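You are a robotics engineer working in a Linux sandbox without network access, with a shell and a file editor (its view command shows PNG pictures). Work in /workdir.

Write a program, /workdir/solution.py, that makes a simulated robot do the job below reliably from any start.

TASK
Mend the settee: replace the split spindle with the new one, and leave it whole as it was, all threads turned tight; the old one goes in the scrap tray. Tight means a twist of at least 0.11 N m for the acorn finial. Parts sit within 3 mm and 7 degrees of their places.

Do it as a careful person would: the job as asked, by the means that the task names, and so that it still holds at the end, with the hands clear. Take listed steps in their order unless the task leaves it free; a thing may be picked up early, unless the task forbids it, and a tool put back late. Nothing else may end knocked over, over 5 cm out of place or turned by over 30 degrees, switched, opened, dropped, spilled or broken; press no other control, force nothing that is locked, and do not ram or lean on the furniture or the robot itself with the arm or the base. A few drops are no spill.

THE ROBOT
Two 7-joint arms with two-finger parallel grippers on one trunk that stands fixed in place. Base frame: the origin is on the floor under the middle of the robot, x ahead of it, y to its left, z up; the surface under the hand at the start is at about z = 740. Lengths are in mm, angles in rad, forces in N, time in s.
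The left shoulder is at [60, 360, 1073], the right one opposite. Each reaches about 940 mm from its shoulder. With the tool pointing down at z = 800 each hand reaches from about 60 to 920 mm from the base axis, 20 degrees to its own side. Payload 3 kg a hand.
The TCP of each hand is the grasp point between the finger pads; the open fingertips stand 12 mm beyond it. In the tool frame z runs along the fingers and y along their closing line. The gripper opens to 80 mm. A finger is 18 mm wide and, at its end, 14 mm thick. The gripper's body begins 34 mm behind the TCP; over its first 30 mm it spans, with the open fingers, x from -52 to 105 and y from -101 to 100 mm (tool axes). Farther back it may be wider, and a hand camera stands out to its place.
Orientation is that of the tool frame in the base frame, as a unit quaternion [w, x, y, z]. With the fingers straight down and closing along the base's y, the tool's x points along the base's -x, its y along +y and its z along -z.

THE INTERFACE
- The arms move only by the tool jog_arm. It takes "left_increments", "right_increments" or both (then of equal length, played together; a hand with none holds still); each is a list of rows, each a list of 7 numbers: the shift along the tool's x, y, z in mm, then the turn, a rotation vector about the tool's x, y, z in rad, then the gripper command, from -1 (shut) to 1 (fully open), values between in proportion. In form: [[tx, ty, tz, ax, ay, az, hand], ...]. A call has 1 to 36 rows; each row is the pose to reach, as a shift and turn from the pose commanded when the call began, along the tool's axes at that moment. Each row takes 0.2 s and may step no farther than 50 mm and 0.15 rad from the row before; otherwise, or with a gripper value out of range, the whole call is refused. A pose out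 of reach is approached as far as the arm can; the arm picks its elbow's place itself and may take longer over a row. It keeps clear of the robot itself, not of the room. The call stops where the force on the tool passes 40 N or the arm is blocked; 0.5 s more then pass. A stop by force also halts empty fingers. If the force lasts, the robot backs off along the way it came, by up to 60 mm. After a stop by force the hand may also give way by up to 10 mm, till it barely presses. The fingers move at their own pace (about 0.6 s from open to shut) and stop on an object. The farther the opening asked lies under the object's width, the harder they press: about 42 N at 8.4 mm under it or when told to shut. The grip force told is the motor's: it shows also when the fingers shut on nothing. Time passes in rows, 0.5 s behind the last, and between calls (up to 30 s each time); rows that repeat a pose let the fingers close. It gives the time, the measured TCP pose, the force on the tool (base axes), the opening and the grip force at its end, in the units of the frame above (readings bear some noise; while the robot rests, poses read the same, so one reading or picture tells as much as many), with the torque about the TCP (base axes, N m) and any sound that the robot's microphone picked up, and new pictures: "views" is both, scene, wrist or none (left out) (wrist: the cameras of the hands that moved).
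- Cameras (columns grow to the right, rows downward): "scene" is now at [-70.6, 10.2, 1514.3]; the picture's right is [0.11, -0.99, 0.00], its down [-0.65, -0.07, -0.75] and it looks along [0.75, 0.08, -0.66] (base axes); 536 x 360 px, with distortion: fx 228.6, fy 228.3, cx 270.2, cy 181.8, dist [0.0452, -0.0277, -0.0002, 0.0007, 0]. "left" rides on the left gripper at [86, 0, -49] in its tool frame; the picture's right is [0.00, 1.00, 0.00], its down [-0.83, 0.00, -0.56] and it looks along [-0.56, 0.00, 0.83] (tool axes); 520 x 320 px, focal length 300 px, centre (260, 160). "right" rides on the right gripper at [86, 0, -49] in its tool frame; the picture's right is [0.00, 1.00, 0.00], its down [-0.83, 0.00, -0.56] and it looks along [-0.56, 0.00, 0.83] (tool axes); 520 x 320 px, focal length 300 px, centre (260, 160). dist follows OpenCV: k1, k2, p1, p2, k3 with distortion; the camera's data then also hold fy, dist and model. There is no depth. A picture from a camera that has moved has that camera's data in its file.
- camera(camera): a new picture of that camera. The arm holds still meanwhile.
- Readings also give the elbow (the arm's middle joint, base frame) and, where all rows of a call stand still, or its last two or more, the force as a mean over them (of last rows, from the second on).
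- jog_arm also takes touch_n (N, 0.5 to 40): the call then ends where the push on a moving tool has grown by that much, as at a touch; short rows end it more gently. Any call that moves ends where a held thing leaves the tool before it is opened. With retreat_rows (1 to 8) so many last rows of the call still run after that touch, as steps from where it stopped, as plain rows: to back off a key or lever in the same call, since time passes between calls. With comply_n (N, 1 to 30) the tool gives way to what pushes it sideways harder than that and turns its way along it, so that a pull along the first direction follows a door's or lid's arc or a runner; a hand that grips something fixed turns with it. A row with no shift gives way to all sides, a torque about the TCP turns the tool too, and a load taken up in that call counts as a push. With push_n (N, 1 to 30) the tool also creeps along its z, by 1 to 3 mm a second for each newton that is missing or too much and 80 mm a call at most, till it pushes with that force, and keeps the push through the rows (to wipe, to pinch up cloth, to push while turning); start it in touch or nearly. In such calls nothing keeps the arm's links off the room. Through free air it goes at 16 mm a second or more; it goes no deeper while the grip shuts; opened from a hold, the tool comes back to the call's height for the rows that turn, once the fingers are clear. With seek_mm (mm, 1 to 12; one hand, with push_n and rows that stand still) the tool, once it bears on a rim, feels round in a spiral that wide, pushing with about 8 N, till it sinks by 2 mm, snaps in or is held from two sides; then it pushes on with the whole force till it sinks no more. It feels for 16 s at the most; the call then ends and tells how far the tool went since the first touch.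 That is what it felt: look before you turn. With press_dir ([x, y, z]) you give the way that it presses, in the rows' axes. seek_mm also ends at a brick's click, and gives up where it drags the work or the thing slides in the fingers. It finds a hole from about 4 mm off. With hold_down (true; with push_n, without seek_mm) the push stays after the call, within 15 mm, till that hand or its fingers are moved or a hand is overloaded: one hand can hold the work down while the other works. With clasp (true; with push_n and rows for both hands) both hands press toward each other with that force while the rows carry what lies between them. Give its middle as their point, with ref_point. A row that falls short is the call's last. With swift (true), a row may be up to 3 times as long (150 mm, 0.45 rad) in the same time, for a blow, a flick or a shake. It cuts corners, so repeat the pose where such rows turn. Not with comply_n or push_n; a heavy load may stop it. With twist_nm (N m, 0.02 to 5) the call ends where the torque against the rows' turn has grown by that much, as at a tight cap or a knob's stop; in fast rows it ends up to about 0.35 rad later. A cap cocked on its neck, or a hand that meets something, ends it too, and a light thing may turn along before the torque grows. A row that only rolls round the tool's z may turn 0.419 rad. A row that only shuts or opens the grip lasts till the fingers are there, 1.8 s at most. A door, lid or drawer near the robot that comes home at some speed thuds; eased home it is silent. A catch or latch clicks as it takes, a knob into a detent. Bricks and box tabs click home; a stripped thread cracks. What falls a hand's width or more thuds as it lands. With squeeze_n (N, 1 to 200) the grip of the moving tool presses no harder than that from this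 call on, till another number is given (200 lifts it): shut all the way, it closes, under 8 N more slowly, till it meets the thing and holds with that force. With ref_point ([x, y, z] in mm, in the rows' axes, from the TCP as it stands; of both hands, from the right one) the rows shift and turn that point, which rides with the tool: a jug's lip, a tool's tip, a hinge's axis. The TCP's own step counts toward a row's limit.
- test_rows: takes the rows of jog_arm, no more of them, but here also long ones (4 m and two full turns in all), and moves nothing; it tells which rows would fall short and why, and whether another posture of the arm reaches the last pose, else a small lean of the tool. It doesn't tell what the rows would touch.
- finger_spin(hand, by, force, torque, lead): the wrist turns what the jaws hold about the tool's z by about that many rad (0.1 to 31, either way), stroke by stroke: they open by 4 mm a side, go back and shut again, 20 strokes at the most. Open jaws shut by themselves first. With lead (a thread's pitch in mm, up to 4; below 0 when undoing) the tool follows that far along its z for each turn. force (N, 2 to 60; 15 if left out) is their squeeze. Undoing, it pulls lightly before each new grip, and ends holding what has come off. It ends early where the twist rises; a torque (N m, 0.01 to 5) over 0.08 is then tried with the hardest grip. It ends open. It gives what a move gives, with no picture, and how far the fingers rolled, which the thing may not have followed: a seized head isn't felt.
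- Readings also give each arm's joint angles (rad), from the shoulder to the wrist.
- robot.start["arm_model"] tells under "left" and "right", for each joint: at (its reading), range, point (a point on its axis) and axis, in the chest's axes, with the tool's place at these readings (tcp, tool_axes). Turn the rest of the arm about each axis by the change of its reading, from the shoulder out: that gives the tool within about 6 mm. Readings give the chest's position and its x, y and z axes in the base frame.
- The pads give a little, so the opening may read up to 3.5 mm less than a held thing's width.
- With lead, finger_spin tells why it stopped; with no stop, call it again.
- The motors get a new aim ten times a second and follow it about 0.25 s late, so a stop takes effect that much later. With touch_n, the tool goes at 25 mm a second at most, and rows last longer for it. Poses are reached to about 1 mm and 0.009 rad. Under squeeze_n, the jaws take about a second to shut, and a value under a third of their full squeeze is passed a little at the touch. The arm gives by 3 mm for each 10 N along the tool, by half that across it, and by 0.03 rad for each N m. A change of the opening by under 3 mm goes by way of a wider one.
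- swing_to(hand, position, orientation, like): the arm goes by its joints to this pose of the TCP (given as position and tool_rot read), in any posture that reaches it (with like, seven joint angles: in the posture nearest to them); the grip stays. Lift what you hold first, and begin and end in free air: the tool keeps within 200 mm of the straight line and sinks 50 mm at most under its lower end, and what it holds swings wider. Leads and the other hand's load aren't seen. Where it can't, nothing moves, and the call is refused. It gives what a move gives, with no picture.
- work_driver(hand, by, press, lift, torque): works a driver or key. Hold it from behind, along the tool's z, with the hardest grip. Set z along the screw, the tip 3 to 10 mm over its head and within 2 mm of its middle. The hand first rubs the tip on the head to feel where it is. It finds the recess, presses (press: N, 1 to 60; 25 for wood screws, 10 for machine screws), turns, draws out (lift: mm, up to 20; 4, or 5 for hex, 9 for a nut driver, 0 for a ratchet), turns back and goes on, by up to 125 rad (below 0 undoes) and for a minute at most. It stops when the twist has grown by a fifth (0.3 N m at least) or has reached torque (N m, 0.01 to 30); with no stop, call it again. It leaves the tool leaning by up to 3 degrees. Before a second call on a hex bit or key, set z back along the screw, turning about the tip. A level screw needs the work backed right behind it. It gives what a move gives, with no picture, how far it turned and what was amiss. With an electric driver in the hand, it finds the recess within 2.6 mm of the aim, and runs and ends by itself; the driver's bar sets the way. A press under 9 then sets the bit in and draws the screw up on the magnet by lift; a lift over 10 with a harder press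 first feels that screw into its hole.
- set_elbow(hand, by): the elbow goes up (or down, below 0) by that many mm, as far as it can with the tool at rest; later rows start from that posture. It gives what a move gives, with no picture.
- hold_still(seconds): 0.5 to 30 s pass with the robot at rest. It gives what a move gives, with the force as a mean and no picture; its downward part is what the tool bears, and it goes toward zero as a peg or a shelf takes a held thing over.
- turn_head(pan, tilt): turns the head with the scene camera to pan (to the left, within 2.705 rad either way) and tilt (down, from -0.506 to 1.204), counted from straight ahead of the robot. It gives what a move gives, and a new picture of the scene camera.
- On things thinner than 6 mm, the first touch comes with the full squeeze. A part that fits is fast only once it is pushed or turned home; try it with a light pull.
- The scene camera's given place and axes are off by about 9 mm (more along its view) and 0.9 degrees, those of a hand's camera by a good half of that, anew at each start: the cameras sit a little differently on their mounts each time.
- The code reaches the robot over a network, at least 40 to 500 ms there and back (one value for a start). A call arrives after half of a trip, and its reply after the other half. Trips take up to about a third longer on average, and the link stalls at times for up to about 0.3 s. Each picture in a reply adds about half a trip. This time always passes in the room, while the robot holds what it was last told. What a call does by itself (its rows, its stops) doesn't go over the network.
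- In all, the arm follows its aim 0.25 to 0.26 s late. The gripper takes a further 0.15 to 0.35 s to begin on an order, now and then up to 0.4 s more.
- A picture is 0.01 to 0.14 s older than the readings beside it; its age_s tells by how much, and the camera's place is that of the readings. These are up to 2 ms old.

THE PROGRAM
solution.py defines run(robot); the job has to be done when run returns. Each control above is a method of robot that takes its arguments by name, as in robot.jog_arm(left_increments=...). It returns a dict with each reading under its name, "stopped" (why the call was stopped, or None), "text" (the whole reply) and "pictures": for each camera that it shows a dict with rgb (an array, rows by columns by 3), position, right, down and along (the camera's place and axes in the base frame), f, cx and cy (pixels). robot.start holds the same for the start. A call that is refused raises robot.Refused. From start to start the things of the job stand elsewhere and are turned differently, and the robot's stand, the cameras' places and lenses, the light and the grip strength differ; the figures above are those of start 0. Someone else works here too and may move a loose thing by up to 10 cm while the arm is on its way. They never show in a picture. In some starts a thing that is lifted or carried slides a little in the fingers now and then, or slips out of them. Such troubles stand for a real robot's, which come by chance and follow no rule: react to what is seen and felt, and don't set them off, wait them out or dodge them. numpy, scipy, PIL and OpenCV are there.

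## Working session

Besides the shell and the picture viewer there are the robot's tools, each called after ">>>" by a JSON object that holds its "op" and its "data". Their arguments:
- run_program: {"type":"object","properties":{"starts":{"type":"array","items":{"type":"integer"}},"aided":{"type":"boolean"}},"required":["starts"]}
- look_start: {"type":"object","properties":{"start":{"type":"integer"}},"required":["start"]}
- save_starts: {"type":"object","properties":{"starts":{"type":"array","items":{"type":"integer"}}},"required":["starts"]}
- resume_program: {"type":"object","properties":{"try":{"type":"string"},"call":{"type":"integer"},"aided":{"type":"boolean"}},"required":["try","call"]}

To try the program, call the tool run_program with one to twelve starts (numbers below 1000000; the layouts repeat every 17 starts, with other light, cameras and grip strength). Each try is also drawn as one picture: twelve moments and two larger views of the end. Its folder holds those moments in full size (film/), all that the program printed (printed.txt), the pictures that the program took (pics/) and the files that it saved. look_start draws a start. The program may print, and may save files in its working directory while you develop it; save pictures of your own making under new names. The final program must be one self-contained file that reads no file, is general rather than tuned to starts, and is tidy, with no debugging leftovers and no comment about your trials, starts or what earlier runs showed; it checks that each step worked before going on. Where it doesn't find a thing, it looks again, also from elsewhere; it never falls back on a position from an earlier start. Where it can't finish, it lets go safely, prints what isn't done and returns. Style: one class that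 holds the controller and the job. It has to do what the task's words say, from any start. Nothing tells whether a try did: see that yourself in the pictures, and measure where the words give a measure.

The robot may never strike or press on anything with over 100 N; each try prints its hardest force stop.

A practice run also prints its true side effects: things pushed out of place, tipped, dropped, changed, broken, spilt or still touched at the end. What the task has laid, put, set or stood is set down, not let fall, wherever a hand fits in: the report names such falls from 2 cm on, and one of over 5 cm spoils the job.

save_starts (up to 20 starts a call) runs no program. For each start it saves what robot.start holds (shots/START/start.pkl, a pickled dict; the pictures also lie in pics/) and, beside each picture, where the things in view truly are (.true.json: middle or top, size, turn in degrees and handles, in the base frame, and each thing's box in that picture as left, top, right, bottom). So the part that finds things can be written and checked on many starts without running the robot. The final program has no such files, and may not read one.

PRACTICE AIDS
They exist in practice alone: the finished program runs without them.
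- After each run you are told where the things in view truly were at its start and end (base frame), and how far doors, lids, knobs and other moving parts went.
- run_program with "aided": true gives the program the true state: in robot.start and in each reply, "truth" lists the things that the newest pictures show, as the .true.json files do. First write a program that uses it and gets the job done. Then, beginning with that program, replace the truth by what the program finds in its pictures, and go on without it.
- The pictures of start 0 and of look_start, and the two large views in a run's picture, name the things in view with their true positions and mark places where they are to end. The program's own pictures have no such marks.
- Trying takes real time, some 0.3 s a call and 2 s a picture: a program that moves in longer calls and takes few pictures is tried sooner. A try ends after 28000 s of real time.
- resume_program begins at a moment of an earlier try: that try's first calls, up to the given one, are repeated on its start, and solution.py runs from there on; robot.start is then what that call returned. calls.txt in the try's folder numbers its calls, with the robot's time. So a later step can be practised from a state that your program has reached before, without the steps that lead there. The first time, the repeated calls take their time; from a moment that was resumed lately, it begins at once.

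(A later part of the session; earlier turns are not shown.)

>>> {"op": "run_program", "data": {"starts": [17,18,19,20,21,23,24,25,29,30,32,44], "aided": true}}

```text
start 17: the program ran to its end; ended at 59 s after 29 calls; force stops 0; side effects: none; picture: runs/027_start17/film.png
truly, at the start (base frame, mm): settee seat middle [683.0, 82.0, 851.0], turned -59.0 degrees; long back rod middle [685.0, 156.0, 878.0], turned -59.0 degrees; long back rod middle [706.0, 120.0, 878.0], turned -59.0 degrees; long back rod middle [728.0, 84.0, 878.0], turned -59.0 degrees; long back rod middle [749.0, 48.0, 878.0], turned -59.0 degrees; spindle middle [595.0, 151.0, 847.0], turned -59.0 degrees; spindle middle [642.0, 327.0, 774.0], turned 174.0 degrees; arm rest middle [629.0, 172.0, 876.0], turned -59.0 degrees; post bobbin middle [663.0, 192.0, 907.0], turned -59.0 degrees; arm rest middle [737.0, -8.0, 876.0], turned -59.0 degrees; post bobbin middle [771.0, 12.0, 907.0], turned -59.0 degrees; crest rail middle [717.0, 102.0, 943.0], turned -59.0 degrees; acorn finial middle [663.0, 192.0, 972.0], turned -59.0 degrees; acorn finial middle [771.0, 12.0, 972.0], turned -59.0 degrees; split spindle middle [702.0, -29.0, 847.0], turned -59.0 degrees; doll scrap tray top [690.0, -150.0, 744.0], turned -90.0 degrees
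truly, at the end (base frame, mm): settee seat middle [683.0, 82.0, 851.0], turned -59.0 degrees; long back rod middle [685.0, 156.0, 878.0], turned -59.0 degrees; long back rod middle [706.0, 120.0, 878.0], turned -59.0 degrees; long back rod middle [728.0, 84.0, 878.0], turned -59.0 degrees; long back rod middle [749.0, 48.0, 878.0], turned -59.0 degrees; spindle middle [595.0, 151.0, 847.0], turned -59.0 degrees; spindle middle [642.0, 327.0, 774.0], turned 174.0 degrees; arm rest middle [629.0, 172.0, 876.0], turned -59.0 degrees; post bobbin middle [663.0, 192.0, 907.0], turned -59.0 degrees; arm rest middle [737.0, -8.0, 876.0], turned -59.0 degrees; post bobbin middle [771.0, 12.0, 907.0], turned -59.0 degrees; crest rail middle [717.0, 102.0, 943.0], turned -59.0 degrees; acorn finial middle [663.0, 192.0, 972.0], turned -59.0 degrees; acorn finial middle [771.0, 12.0, 972.0], turned -59.0 degrees; split spindle middle [702.0, -29.0, 847.0], turned -59.0 degrees; doll scrap tray top [690.0, -150.0, 744.0], turned -90.0 degrees
 "solution.py", line 1756, in attempt
    ok = super().attempt(text, step if step in (s.survey, s.withdraw, s.stand_down) else run); s.save(text + ('' if ok else ' FAILED')); pickle.dump(s.shots, open('shots.pkl', 'wb')); return ok
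  File "solution.py", line 1656, in attempt
    step()
    ~~~~^^
  File "solution.py", line 1067, in survey
    self.find("scrap tray", views)
    ~~~~~~~~~^^^^^^^^^^^^^^^^^^^^^
  File "solution.py", line 977, in find
    if self.examine(name, guess):
       ~~~~~~~~~~~~^^^^^^^^^^^^^
  File "solution.py", line 1771, in examine
    true = [(t['name'], t['centre'], t.get('tilt')) for t in s.robot.truth or [] if name.split()[-1] in t['name'] and t['centre'][2] < 845 and np.linalg.norm(t['centre'] - T[:3, 3]) < 200]
                                                                                                                      ~^^^^^^^^^^
KeyError: 'centre'

calls 29 pics 14 time 59.0

start 18: the program ran to its end; ended at 62 s after 29 calls; force stops 0; side effects: none; picture: runs/027_start18/film.png
truly, at the start (base frame, mm): settee seat middle [646.0, 84.0, 851.0], turned -58.0 degrees; long back rod middle [646.0, 158.0, 878.0], turned -58.0 degrees; long back rod middle [668.0, 123.0, 878.0], turned -58.0 degrees; long back rod middle [691.0, 87.0, 878.0], turned -58.0 degrees; long back rod middle [713.0, 52.0, 878.0], turned -58.0 degrees; spindle middle [556.0, 151.0, 847.0], turned -58.0 degrees; spindle middle [453.0, 132.0, 774.0], turned -48.0 degrees; arm rest middle [590.0, 172.0, 876.0], turned -58.0 degrees; post bobbin middle [623.0, 194.0, 907.0], turned -58.0 degrees; arm rest middle [702.0, -5.0, 876.0], turned -58.0 degrees; post bobbin middle [736.0, 16.0, 907.0], turned -58.0 degrees; crest rail middle [680.0, 105.0, 943.0], turned -58.0 degrees; acorn finial middle [624.0, 194.0, 972.0], turned -58.0 degrees; acorn finial middle [736.0, 16.0, 972.0], turned -58.0 degrees; split spindle middle [668.0, -26.0, 847.0],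 turned -58.0 degrees; doll scrap tray top [590.0, -150.0, 744.0], turned -90.0 degrees
truly, at the end (base frame, mm): settee seat middle [646.0, 84.0, 851.0], turned -58.0 degrees; long back rod middle [646.0, 158.0, 878.0], turned -58.0 degrees; long back rod middle [668.0, 123.0, 878.0], turned -58.0 degrees; long back rod middle [691.0, 87.0, 878.0], turned -58.0 degrees; long back rod middle [713.0, 52.0, 878.0], turned -58.0 degrees; spindle middle [556.0, 151.0, 847.0], turned -58.0 degrees; spindle middle [453.0, 132.0, 774.0], turned -48.0 degrees; arm rest middle [590.0, 172.0, 876.0], turned -58.0 degrees; post bobbin middle [623.0, 194.0, 907.0], turned -58.0 degrees; arm rest middle [702.0, -5.0, 876.0], turned -58.0 degrees; post bobbin middle [736.0, 16.0, 907.0], turned -58.0 degrees; crest rail middle [680.0, 105.0, 943.0], turned -58.0 degrees; acorn finial middle [624.0, 194.0, 972.0], turned -58.0 degrees; acorn finial middle [736.0, 16.0, 972.0], turned -58.0 degrees; split spindle middle [668.0, -26.0, 847.0], turned -58.0 degrees; doll scrap tray top [590.0, -150.0, 744.0], turned -90.0 degrees
 "solution.py", line 1756, in attempt
    ok = super().attempt(text, step if step in (s.survey, s.withdraw, s.stand_down) else run); s.save(text + ('' if ok else ' FAILED')); pickle.dump(s.shots, open('shots.pkl', 'wb')); return ok
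  File "solution.py", line 1656, in attempt
    step()
    ~~~~^^
  File "solution.py", line 1067, in survey
    self.find("scrap tray", views)
    ~~~~~~~~~^^^^^^^^^^^^^^^^^^^^^
  File "solution.py", line 977, in find
    if self.examine(name, guess):
       ~~~~~~~~~~~~^^^^^^^^^^^^^
  File "solution.py", line 1771, in examine
    true = [(t['name'], t['centre'], t.get('tilt')) for t in s.robot.truth or [] if name.split()[-1] in t['name'] and t['centre'][2] < 845 and np.linalg.norm(t['centre'] - T[:3, 3]) < 200]
                                                                                                                      ~^^^^^^^^^^
KeyError: 'centre'

calls 29 pics 14 time 61.8

start 19: the program ran to its end; ended at 51 s after 29 calls; force stops 0; side effects: none; picture: runs/027_start19/film.png
truly, at the start (base frame, mm): settee seat middle [661.0, 116.0, 851.0], turned -132.0 degrees; long back rod middle [733.0, 137.0, 878.0], turned -132.0 degrees; long back rod middle [705.0, 105.0, 878.0], turned -132.0 degrees; long back rod middle [677.0, 74.0, 878.0], turned -132.0 degrees; long back rod middle [649.0, 42.0, 878.0], turned -132.0 degrees; spindle middle [701.0, 221.0, 847.0], turned -132.0 degrees; spindle middle [497.0, 59.0, 774.0], turned -150.0 degrees; arm rest middle [731.0, 194.0, 876.0], turned -132.0 degrees; post bobbin middle [761.0, 168.0, 907.0], turned -132.0 degrees; arm rest middle [591.0, 38.0, 876.0], turned -132.0 degrees; post bobbin middle [621.0, 11.0, 907.0], turned -132.0 degrees; crest rail middle [691.0, 90.0, 943.0], turned -132.0 degrees; acorn finial middle [761.0, 168.0, 972.0], turned -132.0 degrees; acorn finial middle [621.0, 11.0, 972.0], turned -132.0 degrees; split spindle middle [561.0, 64.0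, 847.0], turned -132.0 degrees; doll scrap tray top [590.0, -150.0, 744.0], turned -90.0 degrees
truly, at the end (base frame, mm): settee seat middle [661.0, 116.0, 851.0], turned -132.0 degrees; long back rod middle [733.0, 137.0, 878.0], turned -132.0 degrees; long back rod middle [705.0, 105.0, 878.0], turned -132.0 degrees; long back rod middle [677.0, 74.0, 878.0], turned -132.0 degrees; long back rod middle [649.0, 42.0, 878.0], turned -132.0 degrees; spindle middle [701.0, 221.0, 847.0], turned -132.0 degrees; spindle middle [497.0, 59.0, 774.0], turned -150.0 degrees; arm rest middle [731.0, 194.0, 876.0], turned -132.0 degrees; post bobbin middle [761.0, 168.0, 907.0], turned -132.0 degrees; arm rest middle [591.0, 38.0, 876.0], turned -132.0 degrees; post bobbin middle [621.0, 11.0, 907.0], turned -132.0 degrees; crest rail middle [691.0, 90.0, 943.0], turned -132.0 degrees; acorn finial middle [761.0, 168.0, 972.0], turned -132.0 degrees; acorn finial middle [621.0, 11.0, 972.0], turned -132.0 degrees; split spindle middle [561.0, 64.0, 847.0], turned -132.0 degrees; doll scrap tray top [590.0, -150.0, 744.0], turned -90.0 degrees
 "solution.py", line 1756, in attempt
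    ok = super().attempt(text, step if step in (s.survey, s.withdraw, s.stand_down) else run); s.save(text + ('' if ok else ' FAILED')); pickle.dump(s.shots, open('shots.pkl', 'wb')); return ok
  File "solution.py", line 1656, in attempt
    step()
    ~~~~^^
  File "solution.py", line 1067, in survey
    self.find("scrap tray", views)
    ~~~~~~~~~^^^^^^^^^^^^^^^^^^^^^
  File "solution.py", line 977, in find
    if self.examine(name, guess):
       ~~~~~~~~~~~~^^^^^^^^^^^^^
  File "solution.py", line 1771, in examine
    true = [(t['name'], t['centre'], t.get('tilt')) for t in s.robot.truth or [] if name.split()[-1] in t['name'] and t['centre'][2] < 845 and np.linalg.norm(t['centre'] - T[:3, 3]) < 200]
                                                                                                                      ~^^^^^^^^^^
KeyError: 'centre'

calls 29 pics 14 time 50.5

start 20: the program ran to its end; ended at 60 s after 29 calls; force stops 0; side effects: none; picture: runs/027_start20/film.png
truly, at the start (base frame, mm): settee seat middle [412.0, 24.0, 851.0], turned -96.0 degrees; long back rod middle [458.0, 83.0, 878.0], turned -96.0 degrees; long back rod middle [454.0, 41.0, 878.0], turned -96.0 degrees; long back rod middle [450.0, -1.0, 878.0], turned -96.0 degrees; long back rod middle [445.0, -43.0, 878.0], turned -96.0 degrees; spindle middle [383.0, 133.0, 847.0], turned -96.0 degrees; spindle middle [675.0, -21.0, 774.0], turned -170.0 degrees; arm rest middle [423.0, 129.0, 876.0], turned -96.0 degrees; post bobbin middle [462.0, 125.0, 907.0], turned -96.0 degrees; arm rest middle [401.0, -80.0, 876.0], turned -96.0 degrees; post bobbin middle [441.0, -84.0, 907.0], turned -96.0 degrees; crest rail middle [452.0, 20.0, 943.0],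 turned -96.0 degrees; acorn finial middle [462.0, 125.0, 972.0], turned -96.0 degrees; acorn finial middle [441.0, -84.0, 972.0], turned -96.0 degrees; split spindle middle [361.0, -76.0, 847.0], turned -96.0 degrees; doll scrap tray top [667.0, -115.0, 744.0], turned 16.0 degrees
truly, at the end (base frame, mm): settee seat middle [412.0, 24.0, 851.0], turned -96.0 degrees; long back rod middle [458.0, 83.0, 878.0], turned -96.0 degrees; long back rod middle [454.0, 41.0, 878.0], turned -96.0 degrees; long back rod middle [450.0, -1.0, 878.0], turned -96.0 degrees; long back rod middle [445.0, -43.0, 878.0], turned -96.0 degrees; spindle middle [383.0, 133.0, 847.0], turned -96.0 degrees; spindle middle [675.0, -21.0, 774.0], turned -170.0 degrees; arm rest middle [423.0, 129.0, 876.0], turned -96.0 degrees; post bobbin middle [462.0, 125.0, 907.0], turned -96.0 degrees; arm rest middle [401.0, -80.0, 876.0], turned -96.0 degrees; post bobbin middle [441.0, -84.0, 907.0], turned -96.0 degrees; crest rail middle [452.0, 20.0, 943.0], turned -96.0 degrees; acorn finial middle [462.0, 125.0, 972.0], turned -96.0 degrees; acorn finial middle [441.0, -84.0, 972.0], turned -96.0 degrees; split spindle middle [361.0, -76.0, 847.0], turned -96.0 degrees; doll scrap tray top [667.0, -115.0, 744.0], turned 16.0 degrees
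 "solution.py", line 1756, in attempt
    ok = super().attempt(text, step if step in (s.survey, s.withdraw, s.stand_down) else run); s.save(text + ('' if ok else ' FAILED')); pickle.dump(s.shots, open('shots.pkl', 'wb')); return ok
  File "solution.py", line 1656, in attempt
    step()
    ~~~~^^
  File "solution.py", line 1067, in survey
    self.find("scrap tray", views)
    ~~~~~~~~~^^^^^^^^^^^^^^^^^^^^^
  File "solution.py", line 977, in find
    if self.examine(name, guess):
       ~~~~~~~~~~~~^^^^^^^^^^^^^
  File "solution.py", line 1771, in examine
    true = [(t['name'], t['centre'], t.get('tilt')) for t in s.robot.truth or [] if name.split()[-1] in t['name'] and t['centre'][2] < 845 and np.linalg.norm(t['centre'] - T[:3, 3]) < 200]
                                                                                                                      ~^^^^^^^^^^
KeyError: 'centre'

calls 29 pics 14 time 59.1

start 21: the program ran to its end; ended at 68 s after 32 calls; force stops 0; side effects: none; picture: runs/027_start21/film.png
truly, at the start (base frame, mm): settee seat middle [477.0, 6.0, 851.0], turned -90.0 degrees; long back rod middle [517.0, 68.0, 878.0], turned -90.0 degrees; long back rod middle [517.0, 26.0, 878.0], turned -90.0 degrees; long back rod middle [516.0, -16.0, 878.0], turned -90.0 degrees; long back rod middle [516.0, -58.0, 878.0], turned -90.0 degrees; spindle middle [437.0, 111.0, 847.0], turned -90.0 degrees; spindle middle [687.0, 78.0, 774.0], turned 32.0 degrees; arm rest middle [477.0, 111.0, 876.0], turned -90.0 degrees; post bobbin middle [517.0, 110.0, 907.0], turned -90.0 degrees; arm rest middle [476.0, -99.0, 876.0], turned -90.0 degrees; post bobbin middle [516.0, -100.0, 907.0], turned -90.0 degrees; crest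 rail middle [516.0, 5.0, 943.0], turned -90.0 degrees; acorn finial middle [517.0, 110.0, 972.0], turned -90.0 degrees; acorn finial middle [516.0, -100.0, 972.0], turned -90.0 degrees; split spindle middle [436.0, -99.0, 847.0], turned -90.0 degrees; doll scrap tray top [693.0, -96.0, 744.0], turned -31.0 degrees
truly, at the end (base frame, mm): settee seat middle [477.0, 6.0, 851.0], turned -90.0 degrees; long back rod middle [517.0, 68.0, 878.0], turned -90.0 degrees; long back rod middle [517.0, 26.0, 878.0], turned -90.0 degrees; long back rod middle [516.0, -16.0, 878.0], turned -90.0 degrees; long back rod middle [516.0, -58.0, 878.0], turned -90.0 degrees; spindle middle [437.0, 111.0, 847.0], turned -90.0 degrees; spindle middle [687.0, 78.0, 774.0], turned 32.0 degrees; arm rest middle [477.0, 111.0, 876.0], turned -90.0 degrees; post bobbin middle [517.0, 110.0, 907.0], turned -90.0 degrees; arm rest middle [476.0, -99.0, 876.0], turned -90.0 degrees; post bobbin middle [516.0, -100.0, 907.0], turned -90.0 degrees; crest rail middle [516.0, 5.0, 943.0], turned -90.0 degrees; acorn finial middle [517.0, 110.0, 972.0], turned -90.0 degrees; acorn finial middle [516.0, -100.0, 972.0], turned -90.0 degrees; split spindle middle [436.0, -99.0, 847.0], turned -90.0 degrees; doll scrap tray top [693.0, -96.0, 744.0], turned -31.0 degrees
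 "solution.py", line 1756, in attempt
    ok = super().attempt(text, step if step in (s.survey, s.withdraw, s.stand_down) else run); s.save(text + ('' if ok else ' FAILED')); pickle.dump(s.shots, open('shots.pkl', 'wb')); return ok
  File "solution.py", line 1656, in attempt
    step()
    ~~~~^^
  File "solution.py", line 1067, in survey
    self.find("scrap tray", views)
    ~~~~~~~~~^^^^^^^^^^^^^^^^^^^^^
  File "solution.py", line 977, in find
    if self.examine(name, guess):
       ~~~~~~~~~~~~^^^^^^^^^^^^^
  File "solution.py", line 1771, in examine
    true = [(t['name'], t['centre'], t.get('tilt')) for t in s.robot.truth or [] if name.split()[-1] in t['name'] and t['centre'][2] < 845 and np.linalg.norm(t['centre'] - T[:3, 3]) < 200]
                                                                                                                      ~^^^^^^^^^^
KeyError: 'centre'

calls 32 pics 14 time 67.4

start 23: the program ran to its end; ended at 70 s after 30 calls; force stops 0; side effects: none; picture: runs/027_start23/film.png
truly, at the start (base frame, mm): settee seat middle [665.0, -85.0, 851.0], turned -115.0 degrees; long back rod middle [728.0, -45.0, 878.0], turned -115.0 degrees; long back rod middle [710.0, -83.0, 878.0], turned -115.0 degrees; long back rod middle [693.0, -121.0, 878.0], turned -115.0 degrees; long back rod middle [675.0, -159.0, 878.0], turned -115.0 degrees; spindle middle [673.0, 27.0, 847.0], turned -115.0 degrees; spindle middle [520.0, -95.0, 774.0], turned -162.0 degrees; arm rest middle [710.0, 10.0, 876.0], turned -115.0 degrees; post bobbin middle [746.0, -7.0, 907.0], turned -115.0 degrees; arm rest middle [621.0, -180.0, 876.0], turned -115.0 degrees; post bobbin middle [657.0, -197.0, 907.0], turned -115.0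 degrees; crest rail middle [701.0, -102.0, 943.0], turned -115.0 degrees; acorn finial middle [746.0, -7.0, 972.0], turned -115.0 degrees; acorn finial middle [657.0, -197.0, 972.0], turned -115.0 degrees; split spindle middle [585.0, -163.0, 847.0], turned -115.0 degrees; doll scrap tray top [682.0, -310.0, 744.0], turned 162.0 degrees
truly, at the end (base frame, mm): settee seat middle [665.0, -85.0, 851.0], turned -115.0 degrees; long back rod middle [728.0, -45.0, 878.0], turned -115.0 degrees; long back rod middle [710.0, -83.0, 878.0], turned -115.0 degrees; long back rod middle [693.0, -121.0, 878.0], turned -115.0 degrees; long back rod middle [675.0, -159.0, 878.0], turned -115.0 degrees; spindle middle [673.0, 27.0, 847.0], turned -115.0 degrees; spindle middle [520.0, -95.0, 774.0], turned -162.0 degrees; arm rest middle [710.0, 10.0, 876.0], turned -115.0 degrees; post bobbin middle [746.0, -7.0, 907.0], turned -115.0 degrees; arm rest middle [621.0, -180.0, 876.0], turned -115.0 degrees; post bobbin middle [657.0, -197.0, 907.0], turned -115.0 degrees; crest rail middle [701.0, -102.0, 943.0], turned -115.0 degrees; acorn finial middle [746.0, -7.0, 972.0], turned -115.0 degrees; acorn finial middle [657.0, -197.0, 972.0], turned -115.0 degrees; split spindle middle [585.0, -163.0, 847.0], turned -115.0 degrees; doll scrap tray top [682.0, -310.0, 744.0], turned 162.0 degrees
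 "solution.py", line 1756, in attempt
    ok = super().attempt(text, step if step in (s.survey, s.withdraw, s.stand_down) else run); s.save(text + ('' if ok else ' FAILED')); pickle.dump(s.shots, open('shots.pkl', 'wb')); return ok
  File "solution.py", line 1656, in attempt
    step()
    ~~~~^^
  File "solution.py", line 1067, in survey
    self.find("scrap tray", views)
    ~~~~~~~~~^^^^^^^^^^^^^^^^^^^^^
  File "solution.py", line 977, in find
    if self.examine(name, guess):
       ~~~~~~~~~~~~^^^^^^^^^^^^^
  File "solution.py", line 1771, in examine
    true = [(t['name'], t['centre'], t.get('tilt')) for t in s.robot.truth or [] if name.split()[-1] in t['name'] and t['centre'][2] < 845 and np.linalg.norm(t['centre'] - T[:3, 3]) < 200]
                                                                                                                      ~^^^^^^^^^^
KeyError: 'centre'

calls 30 pics 14 time 69.5

start 24: the program ran to its end; ended at 62 s after 30 calls; force stops 0; side effects: none; picture: runs/027_start24/film.png
truly, at the start (base frame, mm): settee seat middle [629.0, 5.0, 851.0], turned -109.0 degrees; long back rod middle [687.0, 51.0, 878.0], turned -109.0 degrees; long back rod middle [673.0, 11.0, 878.0], turned -109.0 degrees; long back rod middle [660.0, -28.0, 878.0], turned -109.0 degrees; long back rod middle [646.0, -68.0, 878.0], turned -109.0 degrees; spindle middle [625.0, 117.0, 847.0], turned -109.0 degrees; spindle middle [654.0, 279.0, 774.0], turned -23.0 degrees; arm rest middle [663.0, 104.0, 876.0], turned -109.0 degrees; post bobbin middle [701.0, 91.0, 907.0], turned -109.0 degrees; arm rest middle [594.0, -95.0, 876.0], turned -109.0 degrees; post bobbin middle [632.0, -108.0, 907.0], turned -109.0 degrees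; crest rail middle [666.0, -8.0, 943.0], turned -109.0 degrees; acorn finial middle [701.0, 91.0, 972.0], turned -109.0 degrees; acorn finial middle [632.0, -108.0, 972.0], turned -109.0 degrees; split spindle middle [557.0, -82.0, 847.0], turned -109.0 degrees; doll scrap tray top [674.0, -208.0, 744.0], turned 4.0 degrees
truly, at the end (base frame, mm): settee seat middle [629.0, 5.0, 851.0], turned -109.0 degrees; long back rod middle [687.0, 51.0, 878.0], turned -109.0 degrees; long back rod middle [673.0, 11.0, 878.0], turned -109.0 degrees; long back rod middle [660.0, -28.0, 878.0], turned -109.0 degrees; long back rod middle [646.0, -68.0, 878.0], turned -109.0 degrees; spindle middle [625.0, 117.0, 847.0], turned -109.0 degrees; spindle middle [654.0, 279.0, 774.0], turned -23.0 degrees; arm rest middle [663.0, 104.0, 876.0], turned -109.0 degrees; post bobbin middle [701.0, 91.0, 907.0], turned -109.0 degrees; arm rest middle [594.0, -95.0, 876.0], turned -109.0 degrees; post bobbin middle [632.0, -108.0, 907.0], turned -109.0 degrees; crest rail middle [666.0, -8.0, 943.0], turned -109.0 degrees; acorn finial middle [701.0, 91.0, 972.0], turned -109.0 degrees; acorn finial middle [632.0, -108.0, 972.0], turned -109.0 degrees; split spindle middle [557.0, -82.0, 847.0], turned -109.0 degrees; doll scrap tray top [674.0, -208.0, 744.0], turned 4.0 degrees
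 "solution.py", line 1756, in attempt
    ok = super().attempt(text, step if step in (s.survey, s.withdraw, s.stand_down) else run); s.save(text + ('' if ok else ' FAILED')); pickle.dump(s.shots, open('shots.pkl', 'wb')); return ok
  File "solution.py", line 1656, in attempt
    step()
    ~~~~^^
  File "solution.py", line 1067, in survey
    self.find("scrap tray", views)
    ~~~~~~~~~^^^^^^^^^^^^^^^^^^^^^
  File "solution.py", line 977, in find
    if self.examine(name, guess):
       ~~~~~~~~~~~~^^^^^^^^^^^^^
  File "solution.py", line 1771, in examine
    true = [(t['name'], t['centre'], t.get('tilt')) for t in s.robot.truth or [] if name.split()[-1] in t['name'] and t['centre'][2] < 845 and np.linalg.norm(t['centre'] - T[:3, 3]) < 200]
                                                                                                                      ~^^^^^^^^^^
KeyError: 'centre'

calls 30 pics 14 time 61.6

start 25: the program ran to its end; ended at 65 s after 29 calls; force stops 0; side effects: none; picture: runs/027_start25/film.png
truly, at the start (base frame, mm): settee seat middle [658.0, -44.0, 851.0], turned -93.0 degrees; long back rod middle [701.0, 17.0, 878.0], turned -93.0 degrees; long back rod middle [699.0, -25.0, 878.0], turned -93.0 degrees; long back rod middle [697.0, -67.0, 878.0], turned -93.0 degrees; long back rod middle [695.0, -109.0, 878.0], turned -93.0 degrees; spindle middle [624.0, 63.0, 847.0], turned -93.0 degrees; spindle middle [505.0, 232.0, 774.0], turned 131.0 degrees; arm rest middle [664.0, 61.0, 876.0], turned -93.0 degrees; post bobbin middle [704.0, 59.0, 907.0], turned -93.0 degrees; arm rest middle [652.0, -149.0, 876.0], turned -93.0 degrees; post bobbin middle [692.0, -151.0, 907.0], turned -93.0 degrees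; crest rail middle [698.0, -46.0, 943.0], turned -93.0 degrees; acorn finial middle [704.0, 59.0, 972.0], turned -93.0 degrees; acorn finial middle [692.0, -151.0, 972.0], turned -93.0 degrees; split spindle middle [612.0, -147.0, 847.0], turned -93.0 degrees; doll scrap tray top [590.0, -250.0, 744.0], turned -90.0 degrees
truly, at the end (base frame, mm): settee seat middle [658.0, -44.0, 851.0], turned -93.0 degrees; long back rod middle [701.0, 17.0, 878.0], turned -93.0 degrees; long back rod middle [699.0, -25.0, 878.0], turned -93.0 degrees; long back rod middle [697.0, -67.0, 878.0], turned -93.0 degrees; long back rod middle [695.0, -109.0, 878.0], turned -93.0 degrees; spindle middle [624.0, 63.0, 847.0], turned -93.0 degrees; spindle middle [505.0, 232.0, 774.0], turned 131.0 degrees; arm rest middle [664.0, 61.0, 876.0], turned -93.0 degrees; post bobbin middle [704.0, 59.0, 907.0], turned -93.0 degrees; arm rest middle [652.0, -149.0, 876.0], turned -93.0 degrees; post bobbin middle [692.0, -151.0, 907.0], turned -93.0 degrees; crest rail middle [698.0, -46.0, 943.0], turned -93.0 degrees; acorn finial middle [704.0, 59.0, 972.0], turned -93.0 degrees; acorn finial middle [692.0, -151.0, 972.0], turned -93.0 degrees; split spindle middle [612.0, -147.0, 847.0], turned -93.0 degrees; doll scrap tray top [590.0, -250.0, 744.0], turned -90.0 degrees
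 "solution.py", line 1756, in attempt
    ok = super().attempt(text, step if step in (s.survey, s.withdraw, s.stand_down) else run); s.save(text + ('' if ok else ' FAILED')); pickle.dump(s.shots, open('shots.pkl', 'wb')); return ok
  File "solution.py", line 1656, in attempt
    step()
    ~~~~^^
  File "solution.py", line 1067, in survey
    self.find("scrap tray", views)
    ~~~~~~~~~^^^^^^^^^^^^^^^^^^^^^
  File "solution.py", line 977, in find
    if self.examine(name, guess):
       ~~~~~~~~~~~~^^^^^^^^^^^^^
  File "solution.py", line 1771, in examine
    true = [(t['name'], t['centre'], t.get('tilt')) for t in s.robot.truth or [] if name.split()[-1] in t['name'] and t['centre'][2] < 845 and np.linalg.norm(t['centre'] - T[:3, 3]) < 200]
                                                                                                                      ~^^^^^^^^^^
KeyError: 'centre'

calls 29 pics 14 time 63.7

start 29: the program ran to its end; ended at 51 s after 28 calls; force stops 0; side effects: none; picture: runs/027_start29/film.png
truly, at the start (base frame, mm): settee seat middle [717.0, 12.0, 851.0], turned -126.0 degrees; long back rod middle [787.0, 39.0, 878.0], turned -126.0 degrees; long back rod middle [762.0, 5.0, 878.0], turned -126.0 degrees; long back rod middle [737.0, -29.0, 878.0], turned -126.0 degrees; long back rod middle [713.0, -63.0, 878.0], turned -126.0 degrees; spindle middle [747.0, 120.0, 847.0], turned -126.0 degrees; spindle middle [654.0, 256.0, 774.0], turned 155.0 degrees; arm rest middle [779.0, 97.0, 876.0], turned -126.0 degrees; post bobbin middle [811.0, 73.0, 907.0], turned -126.0 degrees; arm rest middle [656.0, -73.0, 876.0], turned -126.0 degrees; post bobbin middle [688.0, -97.0, 907.0], turned -126.0 degrees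; crest rail middle [750.0, -12.0, 943.0], turned -126.0 degrees; acorn finial middle [811.0, 73.0, 972.0], turned -126.0 degrees; acorn finial middle [688.0, -97.0, 972.0], turned -126.0 degrees; split spindle middle [623.0, -50.0, 847.0], turned -126.0 degrees; doll scrap tray top [588.0, -211.0, 744.0], turned -28.0 degrees
truly, at the end (base frame, mm): settee seat middle [717.0, 12.0, 851.0], turned -126.0 degrees; long back rod middle [787.0, 39.0, 878.0], turned -126.0 degrees; long back rod middle [762.0, 5.0, 878.0], turned -126.0 degrees; long back rod middle [737.0, -29.0, 878.0], turned -126.0 degrees; long back rod middle [713.0, -63.0, 878.0], turned -126.0 degrees; spindle middle [747.0, 120.0, 847.0], turned -126.0 degrees; spindle middle [654.0, 256.0, 774.0], turned 155.0 degrees; arm rest middle [779.0, 97.0, 876.0], turned -126.0 degrees; post bobbin middle [811.0, 73.0, 907.0], turned -126.0 degrees; arm rest middle [656.0, -73.0, 876.0], turned -126.0 degrees; post bobbin middle [688.0, -97.0, 907.0], turned -126.0 degrees; crest rail middle [750.0, -12.0, 943.0], turned -126.0 degrees; acorn finial middle [811.0, 73.0, 972.0], turned -126.0 degrees; acorn finial middle [688.0, -97.0, 972.0], turned -126.0 degrees; split spindle middle [623.0, -50.0, 847.0], turned -126.0 degrees; doll scrap tray top [588.0, -211.0, 744.0], turned -28.0 degrees
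 "solution.py", line 1756, in attempt
    ok = super().attempt(text, step if step in (s.survey, s.withdraw, s.stand_down) else run); s.save(text + ('' if ok else ' FAILED')); pickle.dump(s.shots, open('shots.pkl', 'wb')); return ok
  File "solution.py", line 1656, in attempt
    step()
    ~~~~^^
  File "solution.py", line 1067, in survey
    self.find("scrap tray", views)
    ~~~~~~~~~^^^^^^^^^^^^^^^^^^^^^
  File "solution.py", line 977, in find
    if self.examine(name, guess):
       ~~~~~~~~~~~~^^^^^^^^^^^^^
  File "solution.py", line 1771, in examine
    true = [(t['name'], t['centre'], t.get('tilt')) for t in s.robot.truth or [] if name.split()[-1] in t['name'] and t['centre'][2] < 845 and np.linalg.norm(t['centre'] - T[:3, 3]) < 200]
                                                                                                                      ~^^^^^^^^^^
KeyError: 'centre'

calls 28 pics 14 time 51.0

start 30: the program ran to its end; ended at 68 s after 30 calls; force stops 0; side effects: none; picture: runs/027_start30/film.png
truly, at the start (base frame, mm): settee seat middle [550.0, -47.0, 851.0], turned -85.0 degrees; long back rod middle [584.0, 19.0, 878.0], turned -85.0 degrees; long back rod middle [588.0, -23.0, 878.0], turned -85.0 degrees; long back rod middle [592.0, -64.0, 878.0], turned -85.0 degrees; long back rod middle [595.0, -106.0, 878.0], turned -85.0 degrees; spindle middle [501.0, 54.0, 847.0], turned -85.0 degrees; spindle middle [522.0, 210.0, 774.0], turned -139.0 degrees; arm rest middle [541.0, 58.0, 876.0], turned -85.0 degrees; post bobbin middle [581.0, 61.0, 907.0], turned -85.0 degrees; arm rest middle [559.0, -152.0, 876.0], turned -85.0 degrees; post bobbin middle [599.0, -148.0, 907.0], turned -85.0 degrees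; crest rail middle [590.0, -43.0, 943.0], turned -85.0 degrees; acorn finial middle [581.0, 61.0, 972.0], turned -85.0 degrees; acorn finial middle [599.0, -148.0, 972.0], turned -85.0 degrees; split spindle middle [519.0, -155.0, 847.0], turned -85.0 degrees; doll scrap tray top [590.0, -300.0, 744.0], turned -90.0 degrees
truly, at the end (base frame, mm): settee seat middle [550.0, -47.0, 851.0], turned -85.0 degrees; long back rod middle [584.0, 19.0, 878.0], turned -85.0 degrees; long back rod middle [588.0, -23.0, 878.0], turned -85.0 degrees; long back rod middle [592.0, -64.0, 878.0], turned -85.0 degrees; long back rod middle [595.0, -106.0, 878.0], turned -85.0 degrees; spindle middle [501.0, 54.0, 847.0], turned -85.0 degrees; spindle middle [522.0, 210.0, 774.0], turned -139.0 degrees; arm rest middle [541.0, 58.0, 876.0], turned -85.0 degrees; post bobbin middle [581.0, 61.0, 907.0], turned -85.0 degrees; arm rest middle [559.0, -152.0, 876.0], turned -85.0 degrees; post bobbin middle [599.0, -148.0, 907.0], turned -85.0 degrees; crest rail middle [590.0, -43.0, 943.0], turned -85.0 degrees; acorn finial middle [581.0, 61.0, 972.0], turned -85.0 degrees; acorn finial middle [599.0, -148.0, 972.0], turned -85.0 degrees; split spindle middle [519.0, -155.0, 847.0], turned -85.0 degrees; doll scrap tray top [590.0, -300.0, 744.0], turned -90.0 degrees
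 "solution.py", line 1756, in attempt
    ok = super().attempt(text, step if step in (s.survey, s.withdraw, s.stand_down) else run); s.save(text + ('' if ok else ' FAILED')); pickle.dump(s.shots, open('shots.pkl', 'wb')); return ok
  File "solution.py", line 1656, in attempt
    step()
    ~~~~^^
  File "solution.py", line 1067, in survey
    self.find("scrap tray", views)
    ~~~~~~~~~^^^^^^^^^^^^^^^^^^^^^
  File "solution.py", line 977, in find
    if self.examine(name, guess):
       ~~~~~~~~~~~~^^^^^^^^^^^^^
  File "solution.py", line 1771, in examine
    true = [(t['name'], t['centre'], t.get('tilt')) for t in s.robot.truth or [] if name.split()[-1] in t['name'] and t['centre'][2] < 845 and np.linalg.norm(t['centre'] - T[:3, 3]) < 200]
                                                                                                                      ~^^^^^^^^^^
KeyError: 'centre'

calls 30 pics 14 time 67.0

start 32: the program ran to its end; ended at 59 s after 30 calls; force stops 0; side effects: none; picture: runs/027_start32/film.png
truly, at the start (base frame, mm): settee seat middle [718.0, 9.0, 851.0], turned -104.0 degrees; long back rod middle [772.0, 61.0, 878.0], turned -104.0 degrees; long back rod middle [762.0, 20.0, 878.0], turned -104.0 degrees; long back rod middle [751.0, -21.0, 878.0], turned -104.0 degrees; long back rod middle [741.0, -62.0, 878.0], turned -104.0 degrees; spindle middle [704.0, 121.0, 847.0], turned -104.0 degrees; spindle middle [474.0, 177.0, 774.0], turned -61.0 degrees; arm rest middle [743.0, 111.0, 876.0], turned -104.0 degrees; post bobbin middle [782.0, 102.0, 907.0], turned -104.0 degrees; arm rest middle [692.0, -93.0, 876.0], turned -104.0 degrees; post bobbin middle [731.0, -102.0, 907.0], turned -104.0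 degrees; crest rail middle [756.0, 0.0, 943.0], turned -104.0 degrees; acorn finial middle [782.0, 102.0, 972.0], turned -104.0 degrees; acorn finial middle [731.0, -102.0, 972.0], turned -104.0 degrees; split spindle middle [654.0, -83.0, 847.0], turned -104.0 degrees; doll scrap tray top [499.0, -106.0, 744.0], turned -137.0 degrees
truly, at the end (base frame, mm): settee seat middle [718.0, 9.0, 851.0], turned -104.0 degrees; long back rod middle [772.0, 61.0, 878.0], turned -104.0 degrees; long back rod middle [762.0, 20.0, 878.0], turned -104.0 degrees; long back rod middle [751.0, -21.0, 878.0], turned -104.0 degrees; long back rod middle [741.0, -62.0, 878.0], turned -104.0 degrees; spindle middle [704.0, 121.0, 847.0], turned -104.0 degrees; spindle middle [474.0, 177.0, 774.0], turned -61.0 degrees; arm rest middle [743.0, 111.0, 876.0], turned -104.0 degrees; post bobbin middle [782.0, 102.0, 907.0], turned -104.0 degrees; arm rest middle [692.0, -93.0, 876.0], turned -104.0 degrees; post bobbin middle [731.0, -102.0, 907.0], turned -104.0 degrees; crest rail middle [756.0, 0.0, 943.0], turned -104.0 degrees; acorn finial middle [782.0, 102.0, 972.0], turned -104.0 degrees; split spindle middle [654.0, -83.0, 847.0], turned -104.0 degrees; doll scrap tray top [499.0, -106.0, 744.0], turned -137.0 degrees; scrap tray middle [499.0, -106.0, 752.0], turned -137.0 degrees
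 "solution.py", line 1756, in attempt
    ok = super().attempt(text, step if step in (s.survey, s.withdraw, s.stand_down) else run); s.save(text + ('' if ok else ' FAILED')); pickle.dump(s.shots, open('shots.pkl', 'wb')); return ok
  File "solution.py", line 1656, in attempt
    step()
    ~~~~^^
  File "solution.py", line 1067, in survey
    self.find("scrap tray", views)
    ~~~~~~~~~^^^^^^^^^^^^^^^^^^^^^
  File "solution.py", line 977, in find
    if self.examine(name, guess):
       ~~~~~~~~~~~~^^^^^^^^^^^^^
  File "solution.py", line 1771, in examine
    true = [(t['name'], t['centre'], t.get('tilt')) for t in s.robot.truth or [] if name.split()[-1] in t['name'] and t['centre'][2] < 845 and np.linalg.norm(t['centre'] - T[:3, 3]) < 200]
                                                                                                                      ~^^^^^^^^^^
KeyError: 'centre'

calls 30 pics 14 time 58.3

start 44: the program ran to its end; ended at 54 s after 29 calls; force stops 0; side effects: none; picture: runs/027_start44/film.png
truly, at the start (base frame, mm): settee seat middle [705.0, -91.0, 851.0], turned -111.0 degrees; long back rod middle [764.0, -46.0, 878.0], turned -111.0 degrees; long back rod middle [749.0, -86.0, 878.0], turned -111.0 degrees; long back rod middle [734.0, -125.0, 878.0], turned -111.0 degrees; long back rod middle [719.0, -164.0, 878.0], turned -111.0 degrees; spindle middle [705.0, 21.0, 847.0], turned -111.0 degrees; spindle middle [508.0, 105.0, 774.0], turned -165.0 degrees; arm rest middle [742.0, 7.0, 876.0], turned -111.0 degrees; post bobbin middle [779.0, -7.0, 907.0], turned -111.0 degrees; arm rest middle [667.0, -189.0, 876.0], turned -111.0 degrees; post bobbin middle [704.0, -203.0, 907.0], turned -111.0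 degrees; crest rail middle [742.0, -105.0, 943.0], turned -111.0 degrees; acorn finial middle [779.0, -7.0, 972.0], turned -111.0 degrees; acorn finial middle [705.0, -203.0, 972.0], turned -111.0 degrees; split spindle middle [630.0, -175.0, 847.0], turned -111.0 degrees; doll scrap tray top [485.0, -122.0, 744.0], turned -171.0 degrees
truly, at the end (base frame, mm): settee seat middle [705.0, -91.0, 851.0], turned -111.0 degrees; long back rod middle [764.0, -46.0, 878.0], turned -111.0 degrees; long back rod middle [749.0, -86.0, 878.0], turned -111.0 degrees; long back rod middle [734.0, -125.0, 878.0], turned -111.0 degrees; long back rod middle [719.0, -164.0, 878.0], turned -111.0 degrees; spindle middle [705.0, 21.0, 847.0], turned -111.0 degrees; spindle middle [508.0, 105.0, 774.0], turned -165.0 degrees; arm rest middle [742.0, 7.0, 876.0], turned -111.0 degrees; post bobbin middle [779.0, -7.0, 907.0], turned -111.0 degrees; arm rest middle [667.0, -189.0, 876.0], turned -111.0 degrees; post bobbin middle [704.0, -203.0, 907.0], turned -111.0 degrees; crest rail middle [742.0, -105.0, 943.0], turned -111.0 degrees; acorn finial middle [779.0, -7.0, 972.0], turned -111.0 degrees; acorn finial middle [705.0, -203.0, 972.0], turned -111.0 degrees; split spindle middle [630.0, -175.0, 847.0], turned -111.0 degrees; doll scrap tray top [485.0, -122.0, 744.0], turned -171.0 degrees
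 "solution.py", line 1756, in attempt
    ok = super().attempt(text, step if step in (s.survey, s.withdraw, s.stand_down) else run); s.save(text + ('' if ok else ' FAILED')); pickle.dump(s.shots, open('shots.pkl', 'wb')); return ok
  File "solution.py", line 1656, in attempt
    step()
    ~~~~^^
  File "solution.py", line 1067, in survey
    self.find("scrap tray", views)
    ~~~~~~~~~^^^^^^^^^^^^^^^^^^^^^
  File "solution.py", line 977, in find
    if self.examine(name, guess):
       ~~~~~~~~~~~~^^^^^^^^^^^^^
  File "solution.py", line 1771, in examine
    true = [(t['name'], t['centre'], t.get('tilt')) for t in s.robot.truth or [] if name.split()[-1] in t['name'] and t['centre'][2] < 845 and np.linalg.norm(t['centre'] - T[:3, 3]) < 200]
                                                                                                                      ~^^^^^^^^^^
KeyError: 'centre'

calls 29 pics 14 time 53.4
```

```bash
cd /workdir; ls; cat b.sh; cat dev/r_drop.py; cat dev/r_steps.py; wc -l src/*.py
```

```text
b.sh
dev
ed.py
lg.sh
lib.py
mk.sh
old
p1.py
p2.py
p3.py
pics
plan.py
plan2.py
rect.py
runs
shapefit.py
sheet.py
shots
show.py
solution.py
src
start0
t1.py
t10.py
t11.py
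t12.py
t13.py
t2.py
t3.py
t4.py
t5.py
t6.py
t7.py
t8.py
t9.py
v
#!/bin/bash
# b.sh runner [python assignments]
cd /workdir; r=$1; shift
{ cat src/*.py dev/dbg.py dev/$r.py; echo "RESUME=None;FIRST=0;LAST=99;TRIES=0"; for a in "$@"; do echo "$a"; done; } > solution.py
python3 -c "import solution" && date
class Drop(Dev):
    done = set()
    def attempt(s, text, step):
        s.text = text; return super().attempt(text, step)
    def examine(s, name, guess):
        ok = super().examine(name, guess); T = s.where(name)
        true = [(t['name'], t['centre'], t.get('tilt')) for t in s.robot.truth or [] if name.split()[-1] in t['name'] and t['centre'][2] < 845 and np.linalg.norm(t['centre'] - T[:3, 3]) < 200]
        s.log('EXAMINED', name, ok, T[:3, 3], 'tilt', round(float(np.degrees(np.arccos(np.clip(T[2, 2], -1, 1))))), 'local', apply(inv(s.where('settee')), T[:3, 3]), true)
        return ok
    def go(s, goal):
        held = s.held()
        if held and s.text not in s.done and any(k in s.text for k in DROPS) and not s.failures:
            s.done.add(s.text); rng = np.random.default_rng(int(abs(s.robot.start['left_position'][0]) * 1000 + s.robot.start['pictures']['scene']['position'][0] * 100 + 1e5) + len(s.done) + SALT)
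            legs = s.route(goal); qs = [np.array(s.now[s.hand + '_joint angles'])] + [q for q, _ in legs]
            k = rng.integers(len(legs)); f = rng.uniform(0.05, 0.8)
            way = np.linspace(qs[k], qs[k + 1], 200); tools = s.chest() @ forward(s.arms[s.hand], way)[2]
            for q, pose in legs[:k] + [(way[int(f * 200)], tools[int(f * 200)])]:
                x, y, z, w = Rotation.from_matrix(pose[:3, :3]).as_quat().tolist()
                s.call("swing_to", hand=s.hand, position=pose[:3, 3].tolist(), orientation=[w, x, y, z], like=q.tolist())
            s.aims[s.hand] = s.tool(s.hand); rows = []; last = s.aims[s.hand]
            for T in tools[int(f * 200):]:
                c = change(last, T)
                if (norm(c[:3]) > 25 or norm(c[3:]) > 0.1) and len(rows) < 4: rows.append([*change(s.aims[s.hand], T), 0.1]); last = T
            s.log('INJECT drop', held, 'from', s.tool(s.hand)[:3, 3], 'local', apply(inv(s.where('settee')), s.tool(s.hand)[:3, 3]), len(rows))
            s.play(rows + [rows[-1] if rows else [0] * 6 + [0.1]] * 2); s.grip(0)
            raise RuntimeError('injected drop')
        super().go(goal)
SALT = 0
def run(robot):
    m = Drop(robot)
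    global ATTEMPTS
    if TRIES: ATTEMPTS = TRIES
    try:
        if RESUME: m.load(RESUME)
        steps = m.steps()[FIRST:LAST]; m.steps = lambda: steps
        if LAST < 12:
            for st in steps:
                if not m.attempt(*st): break
        else: m.mend()
    except Exception: print(traceback.format_exc()[-900:]); m.log(traceback.format_exc()[-300:])
    m.finish()
def run(robot):
    m = Dev(robot)
    global ATTEMPTS
    if TRIES: ATTEMPTS = TRIES
    try:
        if RESUME: m.load(RESUME)
        steps = m.steps()[FIRST:LAST]; m.steps = lambda: steps
        if LAST < 12:
            for st in steps:
                if not m.attempt(*st): break
        else: m.mend()
    except Exception: print(traceback.format_exc()[-900:]); m.log(traceback.format_exc()[-300:])
    m.finish()
   19 src/a_head.py
   84 src/b_geom.py
  105 src/c_model.py
  254 src/d_vision.py
  102 src/e_arm.py
  328 src/f_control.py
  177 src/g_find.py
  342 src/h_handle.py
  276 src/i_steps.py
 1687 total
```

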